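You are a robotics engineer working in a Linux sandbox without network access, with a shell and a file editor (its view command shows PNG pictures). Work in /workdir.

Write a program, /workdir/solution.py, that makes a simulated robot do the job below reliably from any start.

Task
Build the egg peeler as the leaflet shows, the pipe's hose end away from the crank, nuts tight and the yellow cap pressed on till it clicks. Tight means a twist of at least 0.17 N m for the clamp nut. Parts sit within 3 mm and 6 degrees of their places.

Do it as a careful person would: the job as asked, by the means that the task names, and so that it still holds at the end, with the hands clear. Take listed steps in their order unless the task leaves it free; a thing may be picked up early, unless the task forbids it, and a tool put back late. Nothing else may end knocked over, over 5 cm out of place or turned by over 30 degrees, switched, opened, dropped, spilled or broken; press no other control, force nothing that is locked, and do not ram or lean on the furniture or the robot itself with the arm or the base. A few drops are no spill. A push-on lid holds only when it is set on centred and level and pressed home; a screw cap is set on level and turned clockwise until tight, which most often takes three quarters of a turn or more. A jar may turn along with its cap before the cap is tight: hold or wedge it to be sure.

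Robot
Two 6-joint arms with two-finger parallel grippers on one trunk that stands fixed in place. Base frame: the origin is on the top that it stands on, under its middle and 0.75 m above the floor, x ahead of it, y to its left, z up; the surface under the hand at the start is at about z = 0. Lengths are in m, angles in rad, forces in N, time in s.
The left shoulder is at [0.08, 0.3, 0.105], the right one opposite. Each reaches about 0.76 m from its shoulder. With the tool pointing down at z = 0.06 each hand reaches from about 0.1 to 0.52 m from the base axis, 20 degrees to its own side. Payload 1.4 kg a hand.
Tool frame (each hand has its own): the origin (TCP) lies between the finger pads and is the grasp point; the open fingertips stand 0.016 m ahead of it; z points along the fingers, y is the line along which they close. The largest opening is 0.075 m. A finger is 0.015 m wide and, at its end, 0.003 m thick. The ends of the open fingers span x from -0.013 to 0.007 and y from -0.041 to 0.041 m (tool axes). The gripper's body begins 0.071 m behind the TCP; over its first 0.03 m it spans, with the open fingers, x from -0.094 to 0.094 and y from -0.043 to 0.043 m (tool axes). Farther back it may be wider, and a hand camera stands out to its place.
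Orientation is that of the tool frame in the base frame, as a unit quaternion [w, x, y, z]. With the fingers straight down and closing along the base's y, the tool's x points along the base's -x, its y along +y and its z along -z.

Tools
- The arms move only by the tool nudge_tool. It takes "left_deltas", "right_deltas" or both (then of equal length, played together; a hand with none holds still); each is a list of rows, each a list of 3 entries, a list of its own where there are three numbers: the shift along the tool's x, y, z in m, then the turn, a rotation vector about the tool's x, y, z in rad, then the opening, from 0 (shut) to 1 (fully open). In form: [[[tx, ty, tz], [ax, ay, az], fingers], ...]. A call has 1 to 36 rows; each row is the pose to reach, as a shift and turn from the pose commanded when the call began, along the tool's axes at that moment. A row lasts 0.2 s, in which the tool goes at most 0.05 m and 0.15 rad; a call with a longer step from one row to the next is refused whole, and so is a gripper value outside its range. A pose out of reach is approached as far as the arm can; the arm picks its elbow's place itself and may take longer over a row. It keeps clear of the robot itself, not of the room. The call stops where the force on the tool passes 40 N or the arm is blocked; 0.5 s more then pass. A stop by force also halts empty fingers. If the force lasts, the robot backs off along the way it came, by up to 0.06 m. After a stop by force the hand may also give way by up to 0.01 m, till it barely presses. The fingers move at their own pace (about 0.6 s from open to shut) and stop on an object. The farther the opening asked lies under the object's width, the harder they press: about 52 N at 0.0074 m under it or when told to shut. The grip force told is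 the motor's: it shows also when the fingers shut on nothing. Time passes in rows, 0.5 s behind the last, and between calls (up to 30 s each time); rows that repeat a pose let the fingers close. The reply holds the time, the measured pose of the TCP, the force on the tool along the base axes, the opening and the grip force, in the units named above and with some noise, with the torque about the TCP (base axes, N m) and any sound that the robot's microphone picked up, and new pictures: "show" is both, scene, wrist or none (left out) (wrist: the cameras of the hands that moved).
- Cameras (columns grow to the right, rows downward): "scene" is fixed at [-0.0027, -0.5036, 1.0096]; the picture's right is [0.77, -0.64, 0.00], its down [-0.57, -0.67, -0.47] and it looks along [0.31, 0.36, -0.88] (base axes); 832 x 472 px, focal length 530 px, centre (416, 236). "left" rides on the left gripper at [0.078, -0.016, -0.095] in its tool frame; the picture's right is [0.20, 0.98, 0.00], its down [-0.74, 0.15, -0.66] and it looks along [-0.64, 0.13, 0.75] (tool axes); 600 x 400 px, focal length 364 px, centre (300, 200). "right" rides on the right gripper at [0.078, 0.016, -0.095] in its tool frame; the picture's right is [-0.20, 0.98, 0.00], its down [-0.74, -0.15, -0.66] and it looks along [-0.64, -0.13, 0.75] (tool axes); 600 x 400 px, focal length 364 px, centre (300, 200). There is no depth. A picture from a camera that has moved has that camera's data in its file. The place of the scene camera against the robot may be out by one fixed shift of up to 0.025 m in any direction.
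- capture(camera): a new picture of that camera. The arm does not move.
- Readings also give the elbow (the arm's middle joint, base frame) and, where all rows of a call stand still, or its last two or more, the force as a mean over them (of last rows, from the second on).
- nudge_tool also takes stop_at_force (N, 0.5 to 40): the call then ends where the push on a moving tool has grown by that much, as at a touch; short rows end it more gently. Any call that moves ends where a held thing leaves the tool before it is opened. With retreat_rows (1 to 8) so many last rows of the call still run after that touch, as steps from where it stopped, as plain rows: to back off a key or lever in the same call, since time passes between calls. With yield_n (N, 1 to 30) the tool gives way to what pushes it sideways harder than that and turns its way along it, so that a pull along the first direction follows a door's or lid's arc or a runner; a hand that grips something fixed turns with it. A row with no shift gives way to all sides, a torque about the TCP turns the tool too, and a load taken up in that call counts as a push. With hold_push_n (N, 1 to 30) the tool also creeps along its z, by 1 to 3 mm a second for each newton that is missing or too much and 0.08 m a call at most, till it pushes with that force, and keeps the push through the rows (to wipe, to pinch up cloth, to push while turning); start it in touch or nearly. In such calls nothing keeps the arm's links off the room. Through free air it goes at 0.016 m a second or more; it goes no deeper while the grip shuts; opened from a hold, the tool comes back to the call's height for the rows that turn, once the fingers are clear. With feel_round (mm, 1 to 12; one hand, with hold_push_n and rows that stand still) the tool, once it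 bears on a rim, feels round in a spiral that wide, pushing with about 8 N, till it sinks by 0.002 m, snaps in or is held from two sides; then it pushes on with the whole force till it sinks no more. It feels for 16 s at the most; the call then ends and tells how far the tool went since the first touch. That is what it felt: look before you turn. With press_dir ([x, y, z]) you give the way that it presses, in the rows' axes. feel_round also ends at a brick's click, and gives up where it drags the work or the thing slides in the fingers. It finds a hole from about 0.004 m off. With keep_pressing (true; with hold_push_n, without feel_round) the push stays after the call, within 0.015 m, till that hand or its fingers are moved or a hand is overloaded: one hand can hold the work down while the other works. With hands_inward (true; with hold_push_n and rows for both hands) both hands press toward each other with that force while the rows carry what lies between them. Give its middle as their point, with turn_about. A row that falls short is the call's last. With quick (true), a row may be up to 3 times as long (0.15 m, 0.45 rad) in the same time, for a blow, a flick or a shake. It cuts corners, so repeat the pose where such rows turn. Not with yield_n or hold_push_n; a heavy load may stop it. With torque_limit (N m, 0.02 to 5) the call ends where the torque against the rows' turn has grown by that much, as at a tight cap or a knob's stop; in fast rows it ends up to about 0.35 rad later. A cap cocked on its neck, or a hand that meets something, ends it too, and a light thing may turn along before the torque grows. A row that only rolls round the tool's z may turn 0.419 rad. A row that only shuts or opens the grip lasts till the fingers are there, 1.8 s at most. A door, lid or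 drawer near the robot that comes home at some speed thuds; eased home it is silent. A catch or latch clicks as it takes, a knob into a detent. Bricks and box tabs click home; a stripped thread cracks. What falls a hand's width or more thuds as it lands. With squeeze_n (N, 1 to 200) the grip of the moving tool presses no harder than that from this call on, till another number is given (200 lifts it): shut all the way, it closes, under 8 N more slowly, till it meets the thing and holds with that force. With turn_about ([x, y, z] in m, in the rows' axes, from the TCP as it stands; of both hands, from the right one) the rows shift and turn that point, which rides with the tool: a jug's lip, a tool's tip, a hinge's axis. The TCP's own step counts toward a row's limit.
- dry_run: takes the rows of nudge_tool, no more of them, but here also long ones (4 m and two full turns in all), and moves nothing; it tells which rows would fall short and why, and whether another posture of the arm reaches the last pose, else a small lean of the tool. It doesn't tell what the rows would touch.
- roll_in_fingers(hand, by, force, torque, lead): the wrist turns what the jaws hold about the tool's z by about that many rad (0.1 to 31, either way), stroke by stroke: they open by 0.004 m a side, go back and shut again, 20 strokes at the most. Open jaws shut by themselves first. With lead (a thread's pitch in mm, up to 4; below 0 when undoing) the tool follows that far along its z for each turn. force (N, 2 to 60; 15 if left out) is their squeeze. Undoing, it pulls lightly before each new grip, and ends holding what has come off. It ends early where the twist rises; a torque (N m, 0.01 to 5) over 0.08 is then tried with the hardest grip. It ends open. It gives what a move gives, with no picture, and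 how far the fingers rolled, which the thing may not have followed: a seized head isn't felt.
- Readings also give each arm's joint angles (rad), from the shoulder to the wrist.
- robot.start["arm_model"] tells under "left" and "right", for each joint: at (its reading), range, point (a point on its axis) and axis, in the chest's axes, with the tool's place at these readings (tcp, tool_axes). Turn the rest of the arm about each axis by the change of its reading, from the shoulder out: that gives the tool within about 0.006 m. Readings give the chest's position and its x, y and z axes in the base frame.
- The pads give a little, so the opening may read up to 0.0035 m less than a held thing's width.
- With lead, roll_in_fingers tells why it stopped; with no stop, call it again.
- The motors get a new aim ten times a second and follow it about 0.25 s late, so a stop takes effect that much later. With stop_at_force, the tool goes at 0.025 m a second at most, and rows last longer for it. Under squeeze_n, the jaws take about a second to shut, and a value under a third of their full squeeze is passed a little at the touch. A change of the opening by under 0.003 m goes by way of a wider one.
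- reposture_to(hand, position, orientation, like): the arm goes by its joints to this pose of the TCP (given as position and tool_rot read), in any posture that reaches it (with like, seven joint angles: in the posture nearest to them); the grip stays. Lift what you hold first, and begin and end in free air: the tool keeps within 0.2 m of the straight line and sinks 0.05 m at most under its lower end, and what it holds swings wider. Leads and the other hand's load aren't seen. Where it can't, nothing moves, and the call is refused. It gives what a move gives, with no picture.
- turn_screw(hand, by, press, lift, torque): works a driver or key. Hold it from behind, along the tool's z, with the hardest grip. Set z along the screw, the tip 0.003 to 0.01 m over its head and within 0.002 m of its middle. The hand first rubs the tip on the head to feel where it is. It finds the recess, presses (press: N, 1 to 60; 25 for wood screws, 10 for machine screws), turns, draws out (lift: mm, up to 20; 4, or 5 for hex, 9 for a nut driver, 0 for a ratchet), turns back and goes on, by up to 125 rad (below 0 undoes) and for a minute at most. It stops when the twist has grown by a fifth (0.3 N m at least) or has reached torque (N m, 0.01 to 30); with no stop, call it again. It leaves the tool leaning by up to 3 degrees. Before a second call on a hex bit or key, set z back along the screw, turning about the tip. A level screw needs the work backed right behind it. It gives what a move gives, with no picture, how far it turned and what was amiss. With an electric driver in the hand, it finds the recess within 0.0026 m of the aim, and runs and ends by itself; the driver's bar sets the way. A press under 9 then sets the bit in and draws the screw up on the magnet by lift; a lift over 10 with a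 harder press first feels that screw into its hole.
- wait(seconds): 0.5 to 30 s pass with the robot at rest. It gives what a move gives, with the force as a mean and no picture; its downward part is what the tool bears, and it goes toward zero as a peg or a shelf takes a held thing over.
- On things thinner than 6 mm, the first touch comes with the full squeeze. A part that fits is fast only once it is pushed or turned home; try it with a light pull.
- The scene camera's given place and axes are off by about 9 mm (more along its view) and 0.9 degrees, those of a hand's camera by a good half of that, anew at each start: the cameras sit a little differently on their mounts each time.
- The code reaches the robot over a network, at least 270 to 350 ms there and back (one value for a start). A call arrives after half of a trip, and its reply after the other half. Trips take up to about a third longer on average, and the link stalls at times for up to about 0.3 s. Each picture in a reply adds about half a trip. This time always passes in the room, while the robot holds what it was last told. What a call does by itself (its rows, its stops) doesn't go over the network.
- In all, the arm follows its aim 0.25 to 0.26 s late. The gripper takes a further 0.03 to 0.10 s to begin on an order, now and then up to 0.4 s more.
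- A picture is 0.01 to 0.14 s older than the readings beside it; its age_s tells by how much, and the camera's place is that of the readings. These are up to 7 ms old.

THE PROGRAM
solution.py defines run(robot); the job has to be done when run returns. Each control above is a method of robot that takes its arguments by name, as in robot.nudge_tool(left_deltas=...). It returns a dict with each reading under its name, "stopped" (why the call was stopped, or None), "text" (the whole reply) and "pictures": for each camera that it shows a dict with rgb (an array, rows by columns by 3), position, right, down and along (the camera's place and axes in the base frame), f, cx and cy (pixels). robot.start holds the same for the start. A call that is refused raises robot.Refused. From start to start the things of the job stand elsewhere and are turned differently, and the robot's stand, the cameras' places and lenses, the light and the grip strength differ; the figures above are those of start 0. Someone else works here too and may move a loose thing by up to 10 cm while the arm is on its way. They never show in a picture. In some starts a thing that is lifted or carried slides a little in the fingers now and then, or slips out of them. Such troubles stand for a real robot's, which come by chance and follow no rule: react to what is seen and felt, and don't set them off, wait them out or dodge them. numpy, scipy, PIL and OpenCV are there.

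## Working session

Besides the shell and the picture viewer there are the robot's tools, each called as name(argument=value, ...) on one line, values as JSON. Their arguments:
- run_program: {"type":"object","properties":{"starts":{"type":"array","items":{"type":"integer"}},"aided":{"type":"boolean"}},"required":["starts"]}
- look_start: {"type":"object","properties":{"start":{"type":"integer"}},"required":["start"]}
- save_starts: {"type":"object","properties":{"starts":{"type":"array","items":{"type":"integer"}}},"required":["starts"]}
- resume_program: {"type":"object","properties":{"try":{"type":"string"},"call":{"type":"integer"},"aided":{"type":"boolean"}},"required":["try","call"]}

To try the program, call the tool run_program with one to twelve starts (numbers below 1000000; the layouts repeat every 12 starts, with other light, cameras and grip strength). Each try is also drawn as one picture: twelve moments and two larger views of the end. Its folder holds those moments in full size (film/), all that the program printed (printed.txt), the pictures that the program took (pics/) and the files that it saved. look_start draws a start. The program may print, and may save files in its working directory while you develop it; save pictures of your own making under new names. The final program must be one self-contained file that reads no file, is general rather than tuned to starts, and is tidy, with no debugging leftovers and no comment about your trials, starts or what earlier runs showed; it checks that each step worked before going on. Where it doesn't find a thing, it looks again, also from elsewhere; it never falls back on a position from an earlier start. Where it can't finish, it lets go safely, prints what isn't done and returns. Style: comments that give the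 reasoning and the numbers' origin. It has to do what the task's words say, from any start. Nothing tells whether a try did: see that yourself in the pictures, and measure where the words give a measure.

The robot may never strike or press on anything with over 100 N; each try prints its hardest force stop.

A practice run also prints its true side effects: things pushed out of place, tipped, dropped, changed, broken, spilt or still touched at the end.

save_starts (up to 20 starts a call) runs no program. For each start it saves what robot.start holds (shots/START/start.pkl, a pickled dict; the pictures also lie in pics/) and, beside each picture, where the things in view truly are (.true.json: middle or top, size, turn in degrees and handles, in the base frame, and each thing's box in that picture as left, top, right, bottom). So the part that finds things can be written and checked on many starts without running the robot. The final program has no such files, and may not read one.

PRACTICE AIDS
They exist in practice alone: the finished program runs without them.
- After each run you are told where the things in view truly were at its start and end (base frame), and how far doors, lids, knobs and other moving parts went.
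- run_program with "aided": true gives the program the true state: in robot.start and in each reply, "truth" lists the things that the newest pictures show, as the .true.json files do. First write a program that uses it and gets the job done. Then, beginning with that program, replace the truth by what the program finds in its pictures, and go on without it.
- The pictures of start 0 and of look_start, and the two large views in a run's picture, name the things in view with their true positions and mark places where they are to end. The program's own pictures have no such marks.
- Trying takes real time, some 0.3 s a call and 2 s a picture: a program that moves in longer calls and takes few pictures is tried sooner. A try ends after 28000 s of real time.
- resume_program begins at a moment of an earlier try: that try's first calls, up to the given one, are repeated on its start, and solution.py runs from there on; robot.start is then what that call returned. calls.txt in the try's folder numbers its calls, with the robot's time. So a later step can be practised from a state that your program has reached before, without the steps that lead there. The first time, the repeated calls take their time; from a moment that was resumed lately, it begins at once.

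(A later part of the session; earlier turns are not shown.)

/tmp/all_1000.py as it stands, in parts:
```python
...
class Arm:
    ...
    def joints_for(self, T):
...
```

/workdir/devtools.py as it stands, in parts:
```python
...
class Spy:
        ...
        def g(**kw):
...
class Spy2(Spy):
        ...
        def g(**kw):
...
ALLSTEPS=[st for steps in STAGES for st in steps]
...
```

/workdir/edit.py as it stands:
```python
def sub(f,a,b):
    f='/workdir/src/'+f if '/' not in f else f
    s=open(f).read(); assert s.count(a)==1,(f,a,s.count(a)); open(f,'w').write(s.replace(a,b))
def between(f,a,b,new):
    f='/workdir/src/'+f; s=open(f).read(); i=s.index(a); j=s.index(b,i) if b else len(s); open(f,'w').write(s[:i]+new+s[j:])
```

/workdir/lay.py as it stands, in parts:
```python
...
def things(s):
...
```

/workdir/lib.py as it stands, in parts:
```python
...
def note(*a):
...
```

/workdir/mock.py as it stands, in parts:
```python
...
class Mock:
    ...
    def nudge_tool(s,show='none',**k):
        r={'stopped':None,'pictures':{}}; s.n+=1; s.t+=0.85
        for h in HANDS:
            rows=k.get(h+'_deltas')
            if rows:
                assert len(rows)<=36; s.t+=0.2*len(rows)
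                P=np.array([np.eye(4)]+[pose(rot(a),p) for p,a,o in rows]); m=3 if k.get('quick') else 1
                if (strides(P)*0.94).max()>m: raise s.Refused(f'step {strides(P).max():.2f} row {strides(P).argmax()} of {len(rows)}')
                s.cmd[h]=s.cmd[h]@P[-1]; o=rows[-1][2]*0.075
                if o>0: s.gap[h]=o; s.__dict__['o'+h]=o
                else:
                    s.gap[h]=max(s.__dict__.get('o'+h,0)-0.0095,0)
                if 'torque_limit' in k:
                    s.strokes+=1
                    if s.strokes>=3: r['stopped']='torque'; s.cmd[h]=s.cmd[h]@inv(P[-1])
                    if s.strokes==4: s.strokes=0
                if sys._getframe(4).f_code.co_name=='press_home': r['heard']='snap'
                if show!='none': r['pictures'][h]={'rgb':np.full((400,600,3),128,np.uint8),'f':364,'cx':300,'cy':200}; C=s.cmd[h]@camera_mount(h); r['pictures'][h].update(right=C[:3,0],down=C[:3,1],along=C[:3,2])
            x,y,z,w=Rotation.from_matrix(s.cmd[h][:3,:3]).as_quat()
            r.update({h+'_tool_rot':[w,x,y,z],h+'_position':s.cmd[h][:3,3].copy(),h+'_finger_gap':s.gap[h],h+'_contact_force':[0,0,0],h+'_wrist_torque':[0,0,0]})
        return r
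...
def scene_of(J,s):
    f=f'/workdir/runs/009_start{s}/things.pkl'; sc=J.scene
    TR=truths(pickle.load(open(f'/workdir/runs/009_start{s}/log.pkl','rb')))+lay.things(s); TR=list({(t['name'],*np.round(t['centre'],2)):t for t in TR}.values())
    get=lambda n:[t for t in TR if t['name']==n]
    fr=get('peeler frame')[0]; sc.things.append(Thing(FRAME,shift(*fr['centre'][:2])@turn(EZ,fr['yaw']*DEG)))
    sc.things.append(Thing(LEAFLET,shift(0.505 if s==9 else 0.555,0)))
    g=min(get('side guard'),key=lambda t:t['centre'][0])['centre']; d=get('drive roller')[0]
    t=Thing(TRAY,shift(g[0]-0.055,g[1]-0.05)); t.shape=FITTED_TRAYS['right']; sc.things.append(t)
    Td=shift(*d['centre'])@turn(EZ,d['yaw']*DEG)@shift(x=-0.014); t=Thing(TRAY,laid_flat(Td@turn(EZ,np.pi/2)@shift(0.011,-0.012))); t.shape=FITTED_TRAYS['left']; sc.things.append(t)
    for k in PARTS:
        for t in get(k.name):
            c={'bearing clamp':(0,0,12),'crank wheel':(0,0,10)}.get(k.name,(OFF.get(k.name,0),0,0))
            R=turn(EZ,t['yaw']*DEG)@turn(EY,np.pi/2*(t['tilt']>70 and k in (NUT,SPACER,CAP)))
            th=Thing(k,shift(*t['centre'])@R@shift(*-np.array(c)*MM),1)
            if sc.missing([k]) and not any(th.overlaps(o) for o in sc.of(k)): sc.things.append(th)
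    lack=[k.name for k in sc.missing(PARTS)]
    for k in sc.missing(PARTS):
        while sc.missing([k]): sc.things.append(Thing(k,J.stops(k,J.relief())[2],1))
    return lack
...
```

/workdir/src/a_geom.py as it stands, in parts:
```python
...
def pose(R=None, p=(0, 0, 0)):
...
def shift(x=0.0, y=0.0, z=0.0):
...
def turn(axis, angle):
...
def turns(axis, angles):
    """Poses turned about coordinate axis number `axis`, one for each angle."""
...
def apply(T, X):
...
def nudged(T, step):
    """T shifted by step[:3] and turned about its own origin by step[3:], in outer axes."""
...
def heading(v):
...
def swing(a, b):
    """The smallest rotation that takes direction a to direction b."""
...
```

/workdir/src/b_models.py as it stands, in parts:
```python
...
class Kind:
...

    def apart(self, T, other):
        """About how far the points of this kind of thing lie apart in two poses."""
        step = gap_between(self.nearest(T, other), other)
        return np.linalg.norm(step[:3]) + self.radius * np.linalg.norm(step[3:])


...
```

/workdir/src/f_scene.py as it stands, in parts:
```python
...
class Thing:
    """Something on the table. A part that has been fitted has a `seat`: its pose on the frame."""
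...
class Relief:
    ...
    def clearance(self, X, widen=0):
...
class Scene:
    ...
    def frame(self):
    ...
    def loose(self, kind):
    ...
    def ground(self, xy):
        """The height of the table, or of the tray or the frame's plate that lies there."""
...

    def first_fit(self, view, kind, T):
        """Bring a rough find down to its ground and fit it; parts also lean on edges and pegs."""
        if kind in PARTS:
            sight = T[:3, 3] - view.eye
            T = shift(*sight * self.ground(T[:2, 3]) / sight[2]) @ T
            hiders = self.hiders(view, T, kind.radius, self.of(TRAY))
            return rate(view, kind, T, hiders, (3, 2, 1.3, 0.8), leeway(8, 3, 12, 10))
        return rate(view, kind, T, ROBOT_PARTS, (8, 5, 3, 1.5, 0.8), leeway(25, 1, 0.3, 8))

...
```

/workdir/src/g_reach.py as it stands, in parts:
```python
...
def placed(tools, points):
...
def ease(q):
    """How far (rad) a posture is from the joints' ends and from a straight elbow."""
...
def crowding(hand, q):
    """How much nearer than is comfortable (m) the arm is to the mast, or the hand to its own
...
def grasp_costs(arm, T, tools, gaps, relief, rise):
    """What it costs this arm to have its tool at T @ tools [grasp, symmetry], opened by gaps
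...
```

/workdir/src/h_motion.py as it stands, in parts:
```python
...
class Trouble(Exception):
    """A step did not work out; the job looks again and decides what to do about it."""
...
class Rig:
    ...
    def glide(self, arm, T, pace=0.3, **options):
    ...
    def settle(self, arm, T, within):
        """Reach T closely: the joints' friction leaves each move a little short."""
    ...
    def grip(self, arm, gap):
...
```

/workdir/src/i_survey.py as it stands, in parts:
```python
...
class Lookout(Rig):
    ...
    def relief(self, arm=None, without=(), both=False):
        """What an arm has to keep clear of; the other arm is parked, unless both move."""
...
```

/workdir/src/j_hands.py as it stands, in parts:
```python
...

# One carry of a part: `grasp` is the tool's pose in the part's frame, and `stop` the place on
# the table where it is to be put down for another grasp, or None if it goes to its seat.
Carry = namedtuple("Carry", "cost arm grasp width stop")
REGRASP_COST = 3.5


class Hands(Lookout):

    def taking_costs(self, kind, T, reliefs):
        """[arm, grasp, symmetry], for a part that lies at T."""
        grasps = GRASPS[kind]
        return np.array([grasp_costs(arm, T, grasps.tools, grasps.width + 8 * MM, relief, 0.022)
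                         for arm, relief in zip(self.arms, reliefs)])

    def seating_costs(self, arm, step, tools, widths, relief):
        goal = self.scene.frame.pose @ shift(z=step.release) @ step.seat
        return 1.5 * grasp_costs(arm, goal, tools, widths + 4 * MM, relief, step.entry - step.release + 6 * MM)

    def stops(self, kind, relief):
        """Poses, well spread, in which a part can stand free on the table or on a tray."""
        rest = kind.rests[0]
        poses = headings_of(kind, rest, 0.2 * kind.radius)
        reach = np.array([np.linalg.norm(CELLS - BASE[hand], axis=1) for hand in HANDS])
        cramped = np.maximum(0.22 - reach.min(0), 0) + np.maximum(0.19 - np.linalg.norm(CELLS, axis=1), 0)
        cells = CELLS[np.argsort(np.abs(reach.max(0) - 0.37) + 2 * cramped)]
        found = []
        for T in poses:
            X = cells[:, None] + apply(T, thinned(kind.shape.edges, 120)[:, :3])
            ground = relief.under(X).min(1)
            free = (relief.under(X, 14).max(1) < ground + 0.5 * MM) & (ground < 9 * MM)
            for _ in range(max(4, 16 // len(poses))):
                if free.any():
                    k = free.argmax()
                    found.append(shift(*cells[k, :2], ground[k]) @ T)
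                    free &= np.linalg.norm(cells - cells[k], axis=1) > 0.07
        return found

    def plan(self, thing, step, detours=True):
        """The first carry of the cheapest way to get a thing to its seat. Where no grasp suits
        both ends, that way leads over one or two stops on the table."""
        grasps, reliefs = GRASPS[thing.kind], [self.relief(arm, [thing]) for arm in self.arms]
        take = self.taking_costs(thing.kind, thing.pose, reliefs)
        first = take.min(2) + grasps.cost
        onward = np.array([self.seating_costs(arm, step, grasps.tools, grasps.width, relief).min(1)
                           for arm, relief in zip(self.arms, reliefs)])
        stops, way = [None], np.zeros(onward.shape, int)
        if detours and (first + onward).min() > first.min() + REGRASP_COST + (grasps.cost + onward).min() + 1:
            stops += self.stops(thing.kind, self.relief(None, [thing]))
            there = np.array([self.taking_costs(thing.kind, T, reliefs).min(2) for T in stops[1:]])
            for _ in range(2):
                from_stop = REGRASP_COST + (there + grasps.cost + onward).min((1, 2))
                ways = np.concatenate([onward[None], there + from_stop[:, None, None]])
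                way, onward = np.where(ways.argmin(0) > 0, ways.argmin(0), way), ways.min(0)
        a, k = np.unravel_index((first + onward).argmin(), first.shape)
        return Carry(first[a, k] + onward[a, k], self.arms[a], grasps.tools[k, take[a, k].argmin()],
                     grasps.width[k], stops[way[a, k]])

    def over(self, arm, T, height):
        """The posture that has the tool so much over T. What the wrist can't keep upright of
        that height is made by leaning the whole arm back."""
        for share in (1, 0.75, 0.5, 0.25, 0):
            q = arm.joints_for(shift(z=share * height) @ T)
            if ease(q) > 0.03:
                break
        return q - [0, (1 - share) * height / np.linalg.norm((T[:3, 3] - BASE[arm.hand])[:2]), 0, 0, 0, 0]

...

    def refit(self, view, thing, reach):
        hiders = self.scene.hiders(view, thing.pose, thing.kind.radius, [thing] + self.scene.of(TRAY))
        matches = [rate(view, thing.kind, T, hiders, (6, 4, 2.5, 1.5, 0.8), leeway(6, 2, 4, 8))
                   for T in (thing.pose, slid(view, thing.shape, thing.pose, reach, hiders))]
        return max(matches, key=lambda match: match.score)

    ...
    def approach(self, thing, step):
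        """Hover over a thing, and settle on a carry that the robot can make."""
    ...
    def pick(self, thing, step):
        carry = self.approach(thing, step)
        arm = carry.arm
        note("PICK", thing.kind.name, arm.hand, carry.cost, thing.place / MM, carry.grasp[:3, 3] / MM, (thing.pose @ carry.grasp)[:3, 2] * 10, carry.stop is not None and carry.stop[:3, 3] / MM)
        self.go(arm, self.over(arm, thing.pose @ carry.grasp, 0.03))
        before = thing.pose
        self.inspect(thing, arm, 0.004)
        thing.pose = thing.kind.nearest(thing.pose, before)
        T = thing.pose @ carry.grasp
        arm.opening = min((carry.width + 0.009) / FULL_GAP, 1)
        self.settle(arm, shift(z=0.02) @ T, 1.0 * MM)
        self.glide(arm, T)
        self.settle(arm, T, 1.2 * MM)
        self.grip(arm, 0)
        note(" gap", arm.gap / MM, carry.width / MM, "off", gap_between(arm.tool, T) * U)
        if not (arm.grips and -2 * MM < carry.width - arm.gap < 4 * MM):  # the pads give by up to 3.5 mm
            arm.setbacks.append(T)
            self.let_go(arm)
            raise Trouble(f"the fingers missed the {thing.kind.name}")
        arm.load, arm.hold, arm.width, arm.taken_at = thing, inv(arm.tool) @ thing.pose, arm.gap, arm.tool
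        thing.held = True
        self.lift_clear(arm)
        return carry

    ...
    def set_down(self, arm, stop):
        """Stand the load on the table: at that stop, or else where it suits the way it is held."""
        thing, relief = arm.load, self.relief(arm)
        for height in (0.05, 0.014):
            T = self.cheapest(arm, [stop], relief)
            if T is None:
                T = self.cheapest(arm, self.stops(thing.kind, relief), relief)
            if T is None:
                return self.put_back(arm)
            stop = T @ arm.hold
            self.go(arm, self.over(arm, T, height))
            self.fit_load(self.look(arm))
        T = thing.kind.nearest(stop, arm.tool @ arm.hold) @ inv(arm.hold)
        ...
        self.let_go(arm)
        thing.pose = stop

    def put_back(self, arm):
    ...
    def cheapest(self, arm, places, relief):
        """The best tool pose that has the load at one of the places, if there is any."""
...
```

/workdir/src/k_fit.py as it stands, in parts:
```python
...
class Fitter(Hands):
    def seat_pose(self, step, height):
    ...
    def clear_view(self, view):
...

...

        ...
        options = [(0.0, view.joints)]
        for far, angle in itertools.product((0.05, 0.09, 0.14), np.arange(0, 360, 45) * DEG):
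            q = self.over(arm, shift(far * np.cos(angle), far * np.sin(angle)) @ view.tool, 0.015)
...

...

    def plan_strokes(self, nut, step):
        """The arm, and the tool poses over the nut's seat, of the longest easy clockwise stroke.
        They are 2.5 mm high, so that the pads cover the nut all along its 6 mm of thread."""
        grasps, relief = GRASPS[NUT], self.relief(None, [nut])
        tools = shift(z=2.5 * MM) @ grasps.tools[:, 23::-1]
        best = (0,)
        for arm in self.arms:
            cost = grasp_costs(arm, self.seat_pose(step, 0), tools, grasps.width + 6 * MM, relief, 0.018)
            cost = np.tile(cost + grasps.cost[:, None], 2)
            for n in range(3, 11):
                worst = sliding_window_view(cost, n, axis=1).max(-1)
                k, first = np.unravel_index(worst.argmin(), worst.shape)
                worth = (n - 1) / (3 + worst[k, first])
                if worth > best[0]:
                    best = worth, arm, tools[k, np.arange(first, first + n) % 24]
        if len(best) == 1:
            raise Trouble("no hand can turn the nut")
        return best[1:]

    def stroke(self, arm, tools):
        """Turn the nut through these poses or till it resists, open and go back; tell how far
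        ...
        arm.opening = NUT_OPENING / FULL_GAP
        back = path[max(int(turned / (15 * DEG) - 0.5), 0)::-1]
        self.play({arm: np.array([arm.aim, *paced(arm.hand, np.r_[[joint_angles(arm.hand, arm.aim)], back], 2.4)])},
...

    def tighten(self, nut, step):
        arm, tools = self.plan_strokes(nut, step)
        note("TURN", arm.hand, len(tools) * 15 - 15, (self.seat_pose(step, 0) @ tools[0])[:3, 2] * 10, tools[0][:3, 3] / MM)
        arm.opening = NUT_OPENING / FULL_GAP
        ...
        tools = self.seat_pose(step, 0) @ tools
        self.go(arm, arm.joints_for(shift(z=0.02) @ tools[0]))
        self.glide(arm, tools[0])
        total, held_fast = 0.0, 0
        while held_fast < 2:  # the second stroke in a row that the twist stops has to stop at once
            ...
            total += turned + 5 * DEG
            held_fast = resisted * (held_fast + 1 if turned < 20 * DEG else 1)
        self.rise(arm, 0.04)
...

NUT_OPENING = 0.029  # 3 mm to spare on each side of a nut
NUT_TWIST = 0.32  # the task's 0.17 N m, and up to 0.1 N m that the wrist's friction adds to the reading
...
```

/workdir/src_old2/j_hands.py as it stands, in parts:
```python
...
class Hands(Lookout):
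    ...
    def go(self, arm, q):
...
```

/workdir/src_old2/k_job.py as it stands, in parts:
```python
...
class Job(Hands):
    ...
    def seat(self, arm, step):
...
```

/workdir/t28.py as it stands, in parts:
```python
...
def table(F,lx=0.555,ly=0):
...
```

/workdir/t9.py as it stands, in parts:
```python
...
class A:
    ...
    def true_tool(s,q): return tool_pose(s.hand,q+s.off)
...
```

```bash
cd /workdir; cat > t32.py <<'E'
from mock import *
for s,k,st in ((3,NUT,STAGES[5]),(9,WHEEL,STAGES[8])):
    J=Job(Mock(s)); scene_of(J,s); sc=J.scene
    for th in sc.of(k):
        rel=[J.relief(a,[th]) for a in J.arms]; tk=J.taking_costs(k,th.pose,rel); g=GRASPS[k]
        note(s,th.place/MM,th.pose[:3,2],tk.min((1,2)),np.isfinite(tk).any(2).sum(1),np.array([J.plan(th,x).cost for x in st]))
    print([(t.kind.name,np.round(t.place*1000)) for t in sc.things if np.linalg.norm(t.place-th.place)<0.2])
E
python t32.py; python - <<'E'
import cv2
a=cv2.imread('/workdir/shots/9/pics/000_scene.png'); b=cv2.imread('/workdir/shots/3/pics/000_scene.png')
import numpy as np
cv2.imwrite('/workdir/v/a.png',np.vstack([a,b]))
E
```

```text
3 [ 378. -606.  7.] [0. 0. 1.] [inf 0.7] [ 0 20] [1.8 1.6 2.9 1.8]
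3 [ 343. -563.  11.] [-1.  0.1 0. ] [inf 0.] [ 0 156] [inf inf inf inf]
3 [ 301. -317.  15.] [0. 0. 1.] [inf 0.7] [ 0 20] [1.8 1.6 2.9 1.8]
3 [ 257. -584.  7.] [0. 0. 1.] [inf 0.7] [ 0 20] [1.8 1.6 2.9 1.8]
[('bearing clamp', array([ 114., -465.,   20.])), ('clamp nut', array([ 378., -606.,    7.])), ('clamp nut', array([ 343., -563.,   11.])), ('clamp nut', array([ 257., -584.,    7.])), ('spacer', array([ 192., -421.,   10.])), ('crank wheel', array([ 321., -398.,   18.]))]
9 [ 532. -201.  10.] [0. 0. 1.] [inf inf] [0 0] [inf]
[('clamp nut', array([ 411., -352.,   12.])), ('side guard', array([ 385., -170.,   31.])), ('side guard', array([ 440., -170.,   31.])), ('crank wheel', array([ 532., -201.,   10.]))]
```

View /workdir/v/a.png

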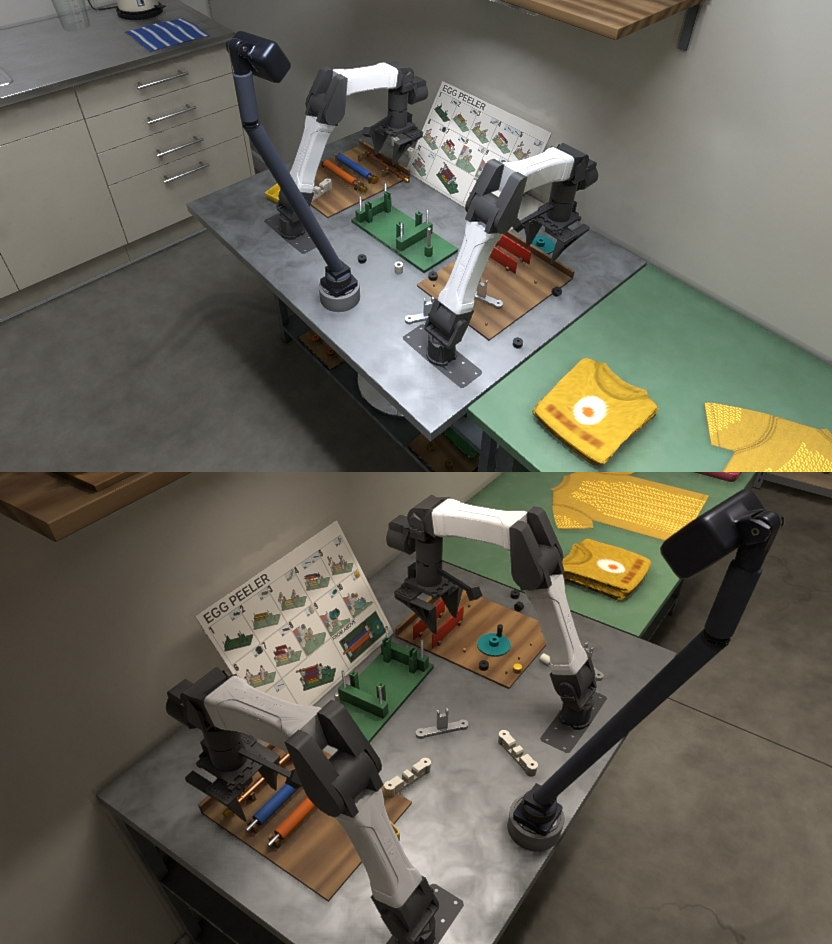

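```bash
cd /workdir; python - <<'E'
from edit import *
sub('j_hands.py','''    def plan(self, thing, step, detours=True):''','''    def stood(self, kind, T):
        """How a part comes to stand that is let go at T, upright or leaning a little."""
        return pose(swing(T[:3, 2], EZ) @ T[:3, :3], (*T[:2, 3], self.scene.ground(T[:2, 3]) + kind.rests[0][2, 3]))

    def plan(self, thing, step, detours=True):''')
between('j_hands.py','            stops += self.stops(','        a, k = np.unravel','''            free = self.stops(thing.kind, self.relief(None, [thing]))
            stops += free + [U for T in free[:4] for U in leaning(thing.kind, T)] * bool(thing.pose[2, 2] < 0.5)
            put = np.array([self.taking_costs(thing.kind, T, reliefs).min(2) for T in stops[1:]])
            again = put[[*range(len(free)), *np.arange(len(put) - len(free)) // LEANINGS]] + grasps.cost
            for _ in range(2):
                from_stop = REGRASP_COST + (again + onward).min((1, 2))
                ways = np.concatenate([onward[None], put + from_stop[:, None, None]])
                way, onward = np.where(ways.argmin(0) > 0, ways.argmin(0), way), ways.min(0)
''')
sub('j_hands.py','''

class Hands(Lookout):''','''LEANINGS = 8


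def leaning(kind, T):
    """Poses in which a part leans by 24 degrees on its lower edge, and falls back to T when let
    go (the spacer, the tallest, tips over at 40). So a part that lies on its side can be stood
    up without tilting the hand by 45 degrees, at which its body would meet the table."""
    found = []
    for angle in np.arange(LEANINGS) * 2 * np.pi / LEANINGS:
        U = nudged(T, np.r_[0, 0, 0, 24 * DEG * np.cos(angle), 24 * DEG * np.sin(angle), 0])
        found.append(shift(z=apply(T, kind.shape.corners)[:, 2].min() - apply(U, kind.shape.corners)[:, 2].min()) @ U)
    return found


class Hands(Lookout):''')
sub('j_hands.py','''        thing.pose = stop
''','''        thing.pose = stop if stop[2, 2] < 0.8 else self.stood(thing.kind, stop)
''')
sub('./mock.py',"sc.things.append(Thing(LEAFLET,shift(0.505 if s==9 else 0.555,0)))\n","")
sub('./mock.py',"    g=min(get('side guard'),key=lambda t:t['centre'][0])['centre'];","g=min(get('side guard'),key=lambda t:t['centre'][0])['centre']; sc.things.append(Thing(LEAFLET,shift(g[0]+0.12,g[1]+0.27)));")
E
timeout 250 python mock.py v 3 2>&1 | grep -i "nut\|spacer\|TROU\||" | cut -c1-250;  timeout 200 python mock.py q 9 0
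```

```text
PICK clamp nut right 1.58 [ 378. -606.  7.] [ 0.1 0. 11.2] [-1.1 -1.3 -9.8] False
PICK clamp nut right 1.80 [ 301. -317.  15.] [-1.8 -0.5 11. ] [-1.2 -3.2 -9.4] False
PICK clamp nut right 2.85 [ 257. -584.  7.] [-0.9 1.6 11. ] [ 3.4 0.6 -9.4] False
PICK clamp nut right 11.93 [ 343. -563.  11.] [-10.6 -2.9 -1.9] [-3.5 -2.2 -9.1] [200. 40. 11.]
SET clamp nut [200. 40. 11.] [-0. -0. -2.5 -0.  0. -0. ] 
PICK clamp nut right 1.21 [200. 40. 11.] [-7. -1.9 -8.5] [ 0.7 0.7 -9.9] False
PICK spacer right 2.34 [ 192. -421.  10.] [-9.7 0. -8.5] [ 1.3 6.3 -7.7] False
panL5> panR2 bloR0 bloR1 rolL4> rolR0 rolL5 claR1 nutR2 tr135 nutR2 tr135 nutR3 tr60 nutR12> nutR1 tl30 guaR0 guaR3 spaR2 wheR6> wheL2 capL4 pipL6> pipR2 | t 1132 calls 508 cpu 39
== 9 lack ['clamp nut', 'spindle cap']
panL0 bloL3 !no hand can take the bearing block !no bearing block is to be seen FAIL rolL0 rolL4 claR1 claL3 nutR2 tl135 nutL2 tl120 nutL2 tl135 nutR2 tl135 guaR1 spaR0 wheR6> wheR1 capR2 pipL2 | t 904 calls 412 cpu 24
== 0 lack ['spindle cap']
panL1 bloL0 bloL8 rolL0 rolL6 claR1 claR3 nutR2 tr135 nutR3 tl120 nutL4 tl105 nutR5 tr75 guaR1 guaR4> guaL0 spaR0 wheR7> wheL1 capL2 pipL0 | t 1005 calls 451 cpu 27
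```

```bash
cd /workdir; cat > t32.py <<'E'
from mock import *
def fill(J,n):
    for st in ALLSTEPS[:n]:
        th=J.scene.loose(st.kind)[0]; th.seat=st.seat; th.pose=J.scene.frame.pose@st.seat
J=Job(Mock(9)); scene_of(J,9); sc=J.scene; fill(J,1)
for th in sc.of(BLOCK):
    k=BLOCK; rel=[J.relief(a,[th]) for a in J.arms]; tk=J.taking_costs(k,th.pose,rel); g=GRASPS[k]
    note(th.place/MM,tk.min((1,2)),np.isfinite(tk).any(2).sum(1),np.array([J.plan(th,x).cost for x in STAGES[1]]),[ [round(J.seating_costs(a,x,g.tools,g.width,r).min(),1) for a,r in zip(J.arms,rel)] for x in STAGES[1]])
print([(t.kind.name,np.round(t.place*1000)) for t in sc.things if t.kind in (TRAY,LEAFLET,FRAME)])
print([np.round(T[:2,3]*1000) for T in J.stops(BLOCK,J.relief())])
J=Job(Mock(3)); scene_of(J,3); sc=J.scene; fill(J,11)
for st in STAGES[5]:
    nut=[t for t in sc.fitted if t.seat is st.seat][0]; g=GRASPS[NUT]; tools=shift(z=2.5*MM)@g.tools[:,23::-1]; note('seat',nut.place/MM)
    for arm in J.arms:
        c=grasp_costs(arm,J.seat_pose(st,0),tools,g.width+6*MM,J.relief(None,[nut]),0.018)+g.cost[:,None]
        for k in np.argsort(-np.isfinite(c).sum(1))[:3]:
            if np.isfinite(c[k]).any(): print(arm.hand,np.round(tools[k,0,2,[0,2,3]],3),' '.join('.' if not np.isfinite(x) else str(int(x)) for x in c[k]))
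E
python t32.py
```

```text
[212. 392. 21.] [ 0. inf] [242  0] [2.5 3.9] [[np.float64(0.0), np.float64(inf)], [np.float64(0.0), np.float64(0.2)]]
[580. 426. 13.] [inf inf] [0 0] [inf inf] [[np.float64(0.0), np.float64(inf)], [np.float64(0.0), np.float64(0.2)]]
[('frame', array([275.,  75.,   0.])), ('leaflet', array([505., 100.,   0.])), ('tray', array([ 330., -220.,    0.])), ('tray', array([330., 410.,   0.]))]
[array([180.,  60.]), array([ 140., -100.]), array([420.,   0.]), array([180., 140.]), array([160., 100.]), array([120., -80.]), array([420.,  20.]), array([400., 100.]), array([420.,  20.]), array([140., 120.]), array([120., -40.]), array([420., 100.]), array([140., -60.]), array([420.,  40.]), array([420., -60.]), array([120., 120.]), array([120., -80.]), array([420., -40.]), array([140.,  20.]), array([420.,  60.]), array([420., -20.]), array([ 120., -100.]), array([140.,  20.]), array([420.,  80.]), array([420., -20.]), array([100., -80.]), array([400.,  80.]), array([460.,  40.])]
seat [ 507.6 -221.4  93. ]
right [-0.34 -0.94  0.01] 3 . . 1 0 0 0 1 . . . . . . . . . . . . . . . .
right [-0.34 -0.94  0.01] . . . . . . . . . . . . 3 . . 1 0 0 0 1 . . . .
right [-0.34 -0.94  0.01] . . . 1 1 1 1 1 . . . . . . . . . . . . . . . .
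seat [ 413.8 -228.  93. ]
left [-0.77 -0.64  0.01] . . . . . . . . 2 2 . . . . . . . . . . . . . .
left [-0.77 -0.64  0.01] . . . . . . . . . . . . . . . . . . . . 2 2 . .
left [-0.77 -0.64  0.01] . . . . . . . . . . . . . . . . . . . . 2 . . .
right [-0.34 -0.94  0.01] 1 1 1 1 1 0 0 1 1 1 1 3 . . . . . . . . . . 3 1
right [-0.34 -0.94  0.01] . . . . . . . . . . 3 1 1 1 1 1 1 0 0 1 1 1 1 3
right [-0.5  -0.87  0.01] 1 1 1 1 1 1 1 1 1 1 2 . . . . . . . . . . . . 2
seat [495.7 -51.8 93. ]
left [-0.64 -0.77  0.01] . . . . . 3 . . . 2 2 . . . . . . . . . . . . .
left [-0.77 -0.64  0.01] . . . . . . . . . 2 2 2 . . . . . . . . . . . .
left [-0.64 -0.77  0.01] . . . . . . . . . . . . . . . . . 3 . . . 2 2 .
right [-0.5  -0.87  0.01] 1 2 . . . 1 . . . . . . . . . . . . . . . . . .
right [-0.5  -0.87  0.01] . . . . . . . . . . . . 1 2 . . . 1 . . . . . .
right [-0.64 -0.77  0.01] 2 . . . . 1 . . . . . . . . . . . . . . . . . .
seat [402. -58.4 93. ]
left [-0.64 -0.77  0.01] . . . . 1 1 1 1 1 2 2 2 2 3 . . . . . . . . . .
left [-0.77 -0.64  0.01] . . . . 2 2 2 2 2 2 2 2 2 3 . . . . . . . . . .
left [-0.64 -0.77  0.01] 2 3 . . . . . . . . . . . . . . 1 1 1 1 1 2 2 2
right [-0.5  -0.87  0.01] 1 1 1 1 1 1 1 1 2 . . . . . . . . . . . . . 1 1
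right [-0.34 -0.94  0.01] 1 1 1 1 0 0 0 1 2 . . . . . . . . . . . . . 2 1
right [-0.34 -0.94  0.01] . . . . . . . . . . 2 1 1 1 1 1 0 0 0 1 2 . . .
```

```bash
cd /workdir; cat > t32.py <<'E'
from mock import *
def fill(J,n):
    for st in ALLSTEPS[:n]:
        th=J.scene.loose(st.kind)[0]; th.seat=st.seat; th.pose=J.scene.frame.pose@st.seat
J=Job(Mock(3)); scene_of(J,3); sc=J.scene; fill(J,11)
for st in (STAGES[5][2],STAGES[5][0]):
    nut=[t for t in sc.fitted if t.seat is st.seat][0]; rel=J.relief(None,[nut]); note('seat',nut.place/MM)
    for arm in J.arms:
      for tilt in (-50,-40,-30,-20,-10,10,20,30,40,50):
        s=''
        for a in np.arange(0,360,7.5):
            T=J.seat_pose(st,0.0025)@turn(EZ,-a*DEG)@turn(EY,np.pi+tilt*DEG)@shift(0.002,0,-0.011)
            q=arm.joints_for(T); e=ease(q); g=0.029
            if not e>0.04: s+='.'; continue
            b=rel.clearance(placed(T,BODY_POINTS),10); c=clearance(rel,T[None],g,0)[0]
            tip=min(rel.clearance(placed(T@shift(y=sd*g/2),TIP_POINTS*[1,sd,1]),0) for sd in BOTH)
            s+='B' if b<0.0012 else 't' if tip<0.0012 else 'r' if c<0.0012 else 'u' if not ease(arm.joints_for(shift(z=0.018)@T))>0.04 else '#'
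        if s.strip('.'): print(arm.hand[0],f'{tilt:4}',s)
E
python t32.py
```

```text
seat [495.7 -51.8 93. ]
l  -50 ..........BBBBBBrrrr######......................
l  -40 ............##rrrrrr####u.......................
l  -30 ................rurr............................
l   40 ..u...............................r.............
l   50 ..#..............................BB.............
r  -50 BBBBBrrrrBBBBBBBrrr............................#
r  -40 B##BBrrrrrr###rrrrr............................u
r  -30 u####rr#rrr###rrru..............................
r  -20 ....rrr#####uuu.................................
r   20 ........................##..............tr......
r   30 .......................u##..............trr.....
r   40 .......................###..............trr.....
r   50 .......................#BB..............trr.....
seat [ 507.6 -221.4  93. ]
r  -50 .####rrrrBBBBBBBrrrrBB..........................
r  -40 .####rrrrrr###rrrrrrBBu.........................
r  -30 .u###rr#rrr###rrr#rr##u.........................
r  -20 .u##rr############rrru..........................
r  -10 ...rruuuuuuuuuuuuuuu............................
r   10 .........................u##...............r#uu.
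r   20 .........................###...............###u.
r   30 .........................##rr..............#rru.
r   40 .........................###r..............rr#u.
r   50 .........................###r..............rBBu.
```

```bash
cd /workdir; python - <<'E'
from edit import *
between('k_fit.py','    def plan_strokes','    def stroke','''    def plan_strokes(self, nut, step):
        """The arm, and the tool poses over the nut's seat, of the longest easy clockwise stroke.
        The hand stays 2.5 mm high, so that the pads cover the nut all along its 6 mm of thread."""
        leans = turns(1, np.pi + np.arange(-50, 51, 5) * DEG) @ shift(PAD_MIDDLE, 0, -11 * MM)
        tools = shift(z=2.5 * MM) @ turns(2, -np.arange(0, 2 * np.pi, STROKE_STEP)) @ leans[:, None]
        best = (0,)
        for arm in self.arms:
            cost = np.tile(grasp_costs(arm, self.seat_pose(step, 0), tools, np.full(len(tools), NUT_OPENING),
                                       self.relief(arm, [nut]), 0.004), 2)
            for n in range(4, 20):
                worst = sliding_window_view(cost, n, axis=1).max(-1)
                k, first = np.unravel_index(worst.argmin(), worst.shape)
                worth = (n - 1) / (2.5 + worst[k, first])
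                if worth > best[0]:
                    best = worth, arm, tools[k, np.arange(first, first + n) % tools.shape[1]]
        if len(best) == 1:
            raise Trouble("no hand can turn the nut")
        return best[1:]

''')
sub('k_fit.py','int(turned / (15 * DEG) - 0.5)','int(turned / STROKE_STEP - 0.5)')
sub('k_fit.py','len(tools) * 15 - 15','len(tools) * 7.5 - 7.5')
sub('k_fit.py','''        self.go(arm, arm.joints_for(shift(z=0.02) @ tools[0]))
        self.glide(arm, tools[0])
''','''        self.go(arm, self.over(arm, tools[0], 0.022))
        self.descend(arm, tools[0])
''')
sub('k_fit.py','NUT_OPENING = 0.029','STROKE_STEP = 7.5 * DEG\nNUT_OPENING = 0.029')
sub('k_fit.py','if turned < 20 * DEG else 1','if turned < 15 * DEG else 1')
sub('j_hands.py','''    def refit(self''','''    def descend(self, arm, T):
        self.settle(arm, arm.true_tool(self.over(arm, T, 0.02)), 1.0 * MM)
        self.glide(arm, T)
        self.settle(arm, T, 1.2 * MM)

    def refit(self''')
sub('j_hands.py','''        self.settle(arm, shift(z=0.02) @ T, 1.0 * MM)
        self.glide(arm, T)
        self.settle(arm, T, 1.2 * MM)
        self.grip(arm, 0)''','''        self.descend(arm, T)
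        self.grip(arm, 0)''')
sub('j_hands.py','''# One carry of a part: `grasp` is the tool's pose in the part's frame, and `stop` the place on
# the table where it is to be put down for another grasp, or None if it goes to its seat.
Carry = namedtuple("Carry", "cost arm grasp width stop")''','''# One carry of a part: `grasp` is the tool's pose in the part's frame, and `stop` the place on
# the table where it is to be put down for another grasp, or None if it goes to its seat.
# Where the hand can't get square to a part, it comes at a `slant`, and the pads tip the part.
Carry = namedtuple("Carry", "cost arm grasp slant width stop")
SLANTS = [np.eye(4)] + [shift(z=8 * MM) @ turn(EX, angle * DEG) @ shift(z=-8 * MM) for angle in (-14, 14, -26, 26)]''')
between('j_hands.py','    def taking_costs','    def seating_costs','''    def taking_costs(self, kind, T, reliefs, slant=SLANTS[0]):
        """[arm, grasp, symmetry], for a part that lies at T."""
        grasps = GRASPS[kind]
        return 8 * abs(slant[2, 1]) + np.array([
            grasp_costs(arm, T, grasps.tools @ slant, opening_for(grasps.width, slant), relief, 0.012)
            for arm, relief in zip(self.arms, reliefs)])

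''')
sub('j_hands.py','''LEANINGS = 8
''','''LEANINGS = 8


def opening_for(width, slant):
    return width + 9 * MM + 0.026 * abs(slant[2, 1])
''')
sub('j_hands.py','''        take = self.taking_costs(thing.kind, thing.pose, reliefs)
        first = take.min(2) + grasps.cost
''','''        take = self.taking_costs(thing.kind, thing.pose, reliefs)[None]
        if take.min() > 3:
            take = np.array([self.taking_costs(thing.kind, thing.pose, reliefs, slant) for slant in SLANTS])
        first = take.min((0, 3)) + grasps.cost
''')
sub('j_hands.py','''        return Carry(first[a, k] + onward[a, k], self.arms[a], grasps.tools[k, take[a, k].argmin()],
                     grasps.width[k], stops[way[a, k]])''','''        slant, symmetry = np.unravel_index(take[:, a, k].argmin(), take[:, a, k].shape)
        return Carry(first[a, k] + onward[a, k], self.arms[a], grasps.tools[k, symmetry] @ SLANTS[slant],
                     SLANTS[slant], grasps.width[k], stops[way[a, k]])''')
sub('j_hands.py','min((carry.width + 0.009) / FULL_GAP, 1)','min(opening_for(carry.width, carry.slant) / FULL_GAP, 1)')
sub('j_hands.py','''        arm.load, arm.hold, arm.width, arm.taken_at = thing, inv(arm.tool) @ thing.pose, arm.gap, arm.tool
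        thing.held = True
''','''        arm.load, arm.width, arm.taken_at, thing.held = thing, arm.gap, arm.tool, True
        arm.hold = inv(arm.tool) @ T @ carry.slant @ inv(carry.grasp)
''')
E
(timeout 550 python mock.py q 0 1 2 3 4 5 > o1.txt 2>&1 &  timeout 550 python mock.py q 6 7 8 9 10 11 > o2.txt 2>&1; wait); cat o1.txt o2.txt | cut -c1-600
```

```text
== 0 lack ['spindle cap']
panL1 bloL0 bloL8 rolL0 rolL6 claR1 claR3 nutR2 tr135.0 nutR3 tl135.0 nutL3 tr82.5 nutR11> nutL1 tl105.0 guaR1 guaR4> guaL0 spaR0 wheR7> wheL1 capL2 pipL0 | t 1069 calls 475 cpu 30
== 1 lack []
panL5 bloL0 bloR4 rolL0 rolL8 claR0 claR5 nutL2 tl90.0 nutR2 tr75.0 nutL2 tl135.0 nutL3 tr135.0 guaR0 guaR1 spaR0 wheR1 capR3 pipL0 | t 921 calls 423 cpu 20
== 2 lack []
panL0 bloL0 rolL0 rolL5 claL0 claR1 nutL2 tl120.0 nutR2 tl135.0 nutR2 tl90.0 nutL3 tl135.0 guaR1 guaR2 spaR0 wheR3 capR2 pipL3 | t 890 calls 417 cpu 20
== 3 lack ['spindle cap']
panL5> panR2 bloR0 bloR1 rolL4> rolR0 rolL5 claR1 nutR2 tr135.0 nutR2 tr135.0 nutR3 tr67.5 !no hand can take the clamp nut !no clamp nut is to be seen FAIL guaR0 guaR3 spaR2 wheR6> wheL2 capL4 pipL6> pipR2 | t 1007 calls 455 cpu 35
== 4 lack ['clamp nut', 'spindle cap']
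panL6> panR2 bloL1 bloL4> bloR0 rolL0 rolL5 claL1 claR3 nutR2 tr135.0 nutL2 tr135.0 nutL2 tl90.0 nutR3 tr67.5 guaR0 guaR2 spaR1 wheR5> wheL1 capL2 pipL1 | t 1030 calls 469 cpu 27
== 5 lack ['spindle cap']
panR5> panL1 bloL0 bloR0 rolL0 rolL8 claR0 claR2 nutR2 tr135.0 nutR2 tr75.0 nutL2 tl90.0 nutR2 tl135.0 guaR0 guaR1 spaR2 wheR1 capR2 pipL2 | t 944 calls 436 cpu 24
== 6 lack ['clamp nut', 'spindle cap']
panL4> panR0 bloR1 bloL1 rolL1 rolL4 claR1 nutR1 tr135.0 nutR2 tr135.0 nutR2 tl135.0 nutR3 tr135.0 guaR0 spaR2 wheR1 capR3 pipL1 | t 971 calls 439 cpu 24
== 7 lack ['spindle cap']
panL1 bloL0 bloL5 rolL0 rolL5 claL0 claL1 nutL2 tl135.0 nutL2 tl120.0 nutL3 tl67.5 nutR3 tl105.0 guaR4> guaL0 guaR4> guaL0 spaL0 wheR4 capL2 pipL0 | t 986 calls 449 cpu 26
== 8 lack ['spindle cap']
panL0 bloL0 bloL5> bloL0 rolL0 rolL4 claL1 claR2 nutL2 tl135.0 nutL2 tl105.0 nutR2 tl135.0 nutR3 tl90.0 guaL2 guaR2 spaL0 wheR5> wheL1 capL2 pipL2 | t 983 calls 452 cpu 25
== 9 lack ['clamp nut', 'spindle cap']
panL0 bloL3 !the fingers missed the bearing block bloL4 !the fingers missed the bearing block bloL7 !the fingers missed the bearing block bloL8 !the fingers missed the bearing block bloL9 !the fingers missed the bearing block bloL10> !the fingers missed the bearing block bloL11 !the fingers missed the bearing block bloL10> !the fingers missed the bearing block bloL13 !the fingers missed the bearing block bloL12> !the fingers missed the bearing block bloL13> !the fingers missed the bearing block bloL13> !the fingers missed the bearing block bloL13> !the fingers missed the bearing block bloL14> 
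== 10 lack []
panL1 bloR0 bloL0 rolL0 rolL8 claL0 claR0 nutR2 tl135.0 nutR2 tr90.0 nutR2 tl135.0 nutL3 tl90.0 guaR0 guaR1 spaL2 wheR1 capR3 pipL5 | t 950 calls 422 cpu 23
== 11 lack ['spindle cap']
panL1 bloL4 rolL0 rolL5 claL0 claL2 nutL2 tl127.5 nutL2 tl105.0 nutR2 tl105.0 nutR8> nutL2 tl75.0 guaR3 guaR4> guaL0 spaL0 wheR2 capL2 pipL0 | t 1015 calls 455 cpu 27
```

```bash
cd /workdir; python - <<'E'
from edit import *
sub('./mock.py',"s.gap[h]=max(s.__dict__.get('o'+h,0)-0.0095,0)","f=sys._getframe(4); s.gap[h]=f.f_locals['carry'].width-0.001 if f.f_code.co_name=='pick' else s.gap[h] if s.gap[h]<s.__dict__.get('o'+h,0) else max(s.__dict__.get('o'+h,0)-0.0095,0)")
E
cat > t32.py <<'E'
from mock import *
J=Job(Mock(3)); scene_of(J,3); sc=J.scene
th=sc.of(NUT)[1]; k=NUT; g=GRASPS[k]; rel=[J.relief(a,[th]) for a in J.arms]
tk=J.taking_costs(k,th.pose,rel).min(2)[1]
free=J.stops(k,J.relief(None,[th])); print([np.round(T[:3,3]*1000) for T in free[:4]])
put=np.array([J.taking_costs(k,U,rel).min(2)[1] for U in leaning(k,free[0])])
for i in range(len(tk)):
    z=g.tools[i,0][:3,2]
    if np.isfinite(tk[i]) and abs(z[2])>0.3: note(i,z,g.width[i]/MM,tk[i],put[:,i])
E
python t32.py | head -50
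```

```text
[array([200.,  40.,   7.]), array([200., -40.,   7.]), array([340.,   0.,   7.]), array([160., 100.,   7.])]
```

```bash
cd /workdir; cat >> t32.py <<'E'
note(th.pose[:3].ravel(),np.isfinite(tk).sum())
arm=J.arms[1]
for side in (1,-1):
  for tilt in range(-50,51,10):
    T=shift(*th.place)@turn(EZ,heading(th.pose[:3,2])+np.pi*(side<0))@turn(EY,np.pi+tilt*DEG)@shift(.002,0,-0.011); q=arm.joints_for(T)
    note(side,tilt,q,ease(q),clearance(rel[1],T[None],0.032,0)/MM,rel[1].clearance(placed(T,BODY_POINTS),10)/MM,crowding('right',q))
E
python t32.py | head -50
```

```text
[array([200.,  40.,   7.]), array([200., -40.,   7.]), array([340.,   0.,   7.]), array([160., 100.,   7.])]
[-0. -0.1 -1.  0.3 0. -1.  0.1 -0.6 -1.  0.  0.  0. ] 144
1 -50 [nan nan nan nan nan nan] -1.00 [-11.7] -11.70 nan
1 -40 [-0.6 1.  0.9 1.9 0.4 2.7] -0.63 [-3.8] 9.25 -0.13
1 -30 [-0.7 0.8 1.2 1.6 0.3 2.6] -0.54 [-2.9] 30.01 -0.13
1 -20 [-0.7 0.6 1.4 1.4 0.2 2.5] -0.45 [-1.8] 49.96 -0.14
1 -10 [-0.8 0.5 1.6 1.2 0.1 2.4] -0.38 [-1.3] 68.47 -0.15
1 0 [-0.8 0.4 1.8 1.  0.  2.4] -0.31 [-0.6] 79.00 -0.15
1 10 [-0.9 0.3 1.9 0.8 -0.1 2.3] -0.25 [-0.8] 63.17 -0.16
1 20 [-1.  0.2 2.1 0.6 -0.3 2.3] -0.21 [-1.5] 42.33 -0.15
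1 30 [-1.  0.2 2.2 0.4 -0.4 2.2] -0.18 [-2.1] 32.01 -0.15
1 40 [-1.1 0.2 2.3 0.2 -0.6 2.2] -0.17 [-2.5] 11.82 -0.14
1 50 [-1.1 0.3 2.4 -0.1 -0.7 2.3] -0.19 [-11.6] -8.64 -0.14
-1 -50 [-1.  0.2 2.3 0.1 -0.6 -0.7] 0.79 [-11.7] -11.70 -0.16
-1 -40 [-0.9 0.2 2.1 0.3 -0.5 -0.7] 0.94 [-6.2] 9.25 -0.17
-1 -30 [-0.8 0.3 2.  0.5 -0.4 -0.7] 1.01 [-5.6] 30.01 -0.18
-1 -20 [-0.8 0.4 1.8 0.7 -0.2 -0.7] 0.82 [-4.7] 49.96 -0.18
-1 -10 [-0.7 0.5 1.6 0.9 -0.1 -0.7] 0.63 [-3.6] 62.47 -0.17
-1 0 [-0.7 0.6 1.4 1.1 0. -0.6] 0.43 [-2.3] 79.00 -0.15
-1 10 [-0.6 0.8 1.2 1.3 0.1 -0.6] 0.22 [-0.8] 69.17 -0.13
-1 20 [-0.6 1.  0.9 1.6 0.2 -0.5] -0.02 [-1.] 51.33 -0.12
-1 30 [-0.6 1.2 0.5 1.9 0.3 -0.5] -0.34 [-1.] 32.01 -0.11
-1 40 [nan nan nan nan nan nan] -1.00 [-0.9] 11.82 nan
-1 50 [nan nan nan nan nan nan] -1.00 [-8.6] -8.64 nan
```

```bash
cd /workdir; python - <<'E'
from edit import *
between('j_hands.py','# One carry of a part','REGRASP_COST =','''# The fingers come square to a part with 4.5 mm to spare on each side; at a cost, with less.
# Where they can't get square to it they come at a slant, and tip it into line as they close.
Approach = namedtuple("Approach", "slant spare cost")
APPROACHES = [Approach(shift(z=8 * MM) @ turn(EX, angle * DEG) @ shift(z=-8 * MM), spare * MM, cost) for angle, spare, cost
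              in ((0, 9, 0), (0, 4.5, 2), (-14, 15, 2.5), (14, 15, 2.5), (-26, 20, 4), (26, 20, 4))]

# One carry of a part: `grasp` is the tool's pose in the part's frame, and `stop` the place on
# the table where it is to be put down for another grasp, or None if it goes to its seat.
Carry = namedtuple("Carry", "cost arm grasp approach width stop")
''')
sub('j_hands.py','''

def opening_for(width, slant):
    return width + 9 * MM + 0.026 * abs(slant[2, 1])
''','')
between('j_hands.py','    def taking_costs','    def seating_costs','''    def taking_costs(self, kind, T, reliefs, approach=APPROACHES[0]):
        """[arm, grasp, symmetry], for a part that lies at T."""
        tools, gaps = GRASPS[kind].tools @ approach.slant, GRASPS[kind].width + approach.spare
        return approach.cost + np.array([grasp_costs(arm, T, tools, gaps, relief, 0.012)
                                         for arm, relief in zip(self.arms, reliefs)])

''')
between('j_hands.py','    def stops(','        poses = headings_of','''    def stops(self, kind, relief, rest):
        """Poses, well spread, in which a part can rest free on the table or on a tray."""
''')
between('j_hands.py','    def plan(','    def over(','''    def detours(self, thing):
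        """Stops for a thing, and for each the number of the one in whose pose it comes to rest."""
        kind, relief = thing.kind, self.relief(None, [thing])
        stops = self.stops(kind, relief, kind.rests[0])
        ends = list(range(len(stops)))
        if thing.pose[2, 2] < 0.5:
            for end in ends[:3]:
                leaning = leaning_poses(kind, stops[end])
                stops, ends = stops + leaning, ends + [end] * len(leaning)
            stops += self.stops(kind, relief, kind.rest_like(thing.pose))[::2]
            ends += range(len(ends), len(stops))
        return stops, ends

    def plan(self, thing, step, detours=True):
        """The first carry of the cheapest way to get a thing to its seat. Where no grasp suits
        both ends, that way leads over one or two stops on the table."""
        grasps, reliefs = GRASPS[thing.kind], [self.relief(arm, [thing]) for arm in self.arms]
        onward = np.array([self.seating_costs(arm, step, grasps.tools, grasps.width, relief).min(1)
                           for arm, relief in zip(self.arms, reliefs)])
        take = self.taking_costs(thing.kind, thing.pose, reliefs)[None]
        if (take[0].min(2) + onward).min() > onward.min() + 3:
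            take = np.array([self.taking_costs(thing.kind, thing.pose, reliefs, way) for way in APPROACHES])
        first = take.min((0, 3)) + grasps.cost
        stops, via = [], np.zeros(onward.shape, int)
        if detours and (first + onward).min() > first.min() + REGRASP_COST + (grasps.cost + onward).min() + 1:
            stops, ends = self.detours(thing)
            there = np.array([self.taking_costs(thing.kind, T, reliefs).min(2) for T in stops])
            for _ in range(2 * bool(stops)):
                from_stop = REGRASP_COST + (there[ends] + grasps.cost + onward).min((1, 2))
                ways = np.concatenate([onward[None], there + from_stop[:, None, None]])
                via, onward = np.where(ways.argmin(0) > 0, ways.argmin(0), via), ways.min(0)
        a, k = np.unravel_index((first + onward).argmin(), first.shape)
        way, symmetry = np.unravel_index(take[:, a, k].argmin(), take[:, a, k].shape)
        return Carry(first[a, k] + onward[a, k], self.arms[a], grasps.tools[k, symmetry] @ APPROACHES[way].slant,
                     APPROACHES[way], grasps.width[k], [None, *stops][via[a, k]])

''')
sub('j_hands.py','LEANINGS = 8\n','')
sub('j_hands.py','def leaning(kind, T)','def leaning_poses(kind, T)')
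sub('j_hands.py','np.arange(LEANINGS) * 2 * np.pi / LEANINGS','np.arange(0, 360, 45) * DEG')
sub('j_hands.py','opening_for(carry.width, carry.slant)','(carry.width + carry.approach.spare)')
sub('j_hands.py','T @ carry.slant @ inv(carry.grasp)','T @ carry.approach.slant @ inv(carry.grasp)')
sub('j_hands.py','self.cheapest(arm, self.stops(thing.kind, relief), relief)','self.cheapest(arm, self.detours(thing)[0], relief)')
sub('j_hands.py','''        thing.pose = stop if stop[2, 2] < 0.8 else self.stood(thing.kind, stop)
''','''        thing.pose = self.scene.at_rest(thing.kind, stop)
''')
between('j_hands.py','    def stood(','    def detours','')
sub('f_scene.py','''    def first_fit(''','''    def at_rest(self, kind, T):
        """How a part comes to rest that is let go on the ground at T, flat or leaning a little."""
        rest = kind.rest_like(T)
        up = rest[2, :3] if kind.spin is None or abs(rest[2, :3] @ kind.spin) > 0.9 else T[2, :3]
        up = up * np.sign(up @ T[2, :3])
        return pose(swing(T[:3, :3] @ up, EZ) @ T[:3, :3], (*T[:2, 3], self.ground(T[:2, 3]) + rest[2, 3]))

    def first_fit(''')
sub('b_models.py','''    def apart(self''','''    def rest_like(self, T):
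        """The way of lying that T comes nearest to."""
        return min(self.rests, key=lambda rest: min(self.apart(turn(EZ, angle) @ pose(rest[:3, :3]), pose(T[:3, :3]))
                                                    for angle in np.arange(0, 360, 30) * DEG))

    def apart(self''')
sub('./mock.py','J.stops(k,J.relief())[2]','J.stops(k,J.relief(),k.rests[0])[2]')
E
timeout 250 python mock.py v 3 2>&1 | grep -i "nut\|spacer\|TROU\||\|Err\|line" | cut -c1-250;  timeout 200 python mock.py q 9 0 | cut -c1-400
```

```text
PICK clamp nut right 1.58 [ 378. -606.  7.] [ 0.1 0. 11.2] [-1.4 -1. -9.8] False
PICK clamp nut right 1.80 [ 257. -584.  7.] [-1.9 0. 11. ] [ 1.2 3.2 -9.4] False
PICK clamp nut right 2.87 [ 301. -317.  15.] [ 3.8 0. 10.5] [ 2.9 4.1 -8.7] False
PICK clamp nut right 5.74 [ 343. -563.  11.] [-7.1 -0.  8.6] [ 6.4 -0.3 -7.7] False
PICK spacer right 2.34 [ 192. -421.  10.] [-9.7 0. -8.5] [ 1.3 6.3 -7.7] False
panR5 bloR0 bloR1 rolL4> rolR0 rolL5 claR1 nutR2 tr135.0 nutR2 tr135.0 nutR3 tr60.0 nutR6 tr67.5 guaR0 guaR3 spaR2 wheR6> wheL2 capL4 pipL6> pipR2 | t 1030 calls 468 cpu 31
== 9 lack ['clamp nut', 'spindle cap']
panL0 bloL3 bloL4 rolL0 rolL4 claR1 claL3 nutR2 tl135.0 nutL2 tl135.0 nutL2 tl135.0 nutR2 tl90.0 guaR1 spaR0 wheR5 capR2 pipL2 | t 909 calls 417 cpu 20
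== 0 lack ['spindle cap']
panL1 bloL0 bloL8 rolL0 rolL6 claR1 claR3 nutR2 tr135.0 nutR3 tl135.0 nutL3 tr82.5 nutL6 tl105.0 guaR1 guaR4> guaL0 spaR0 wheR7> wheL1 capL2 pipL0 | t 1021 calls 455 cpu 28
```

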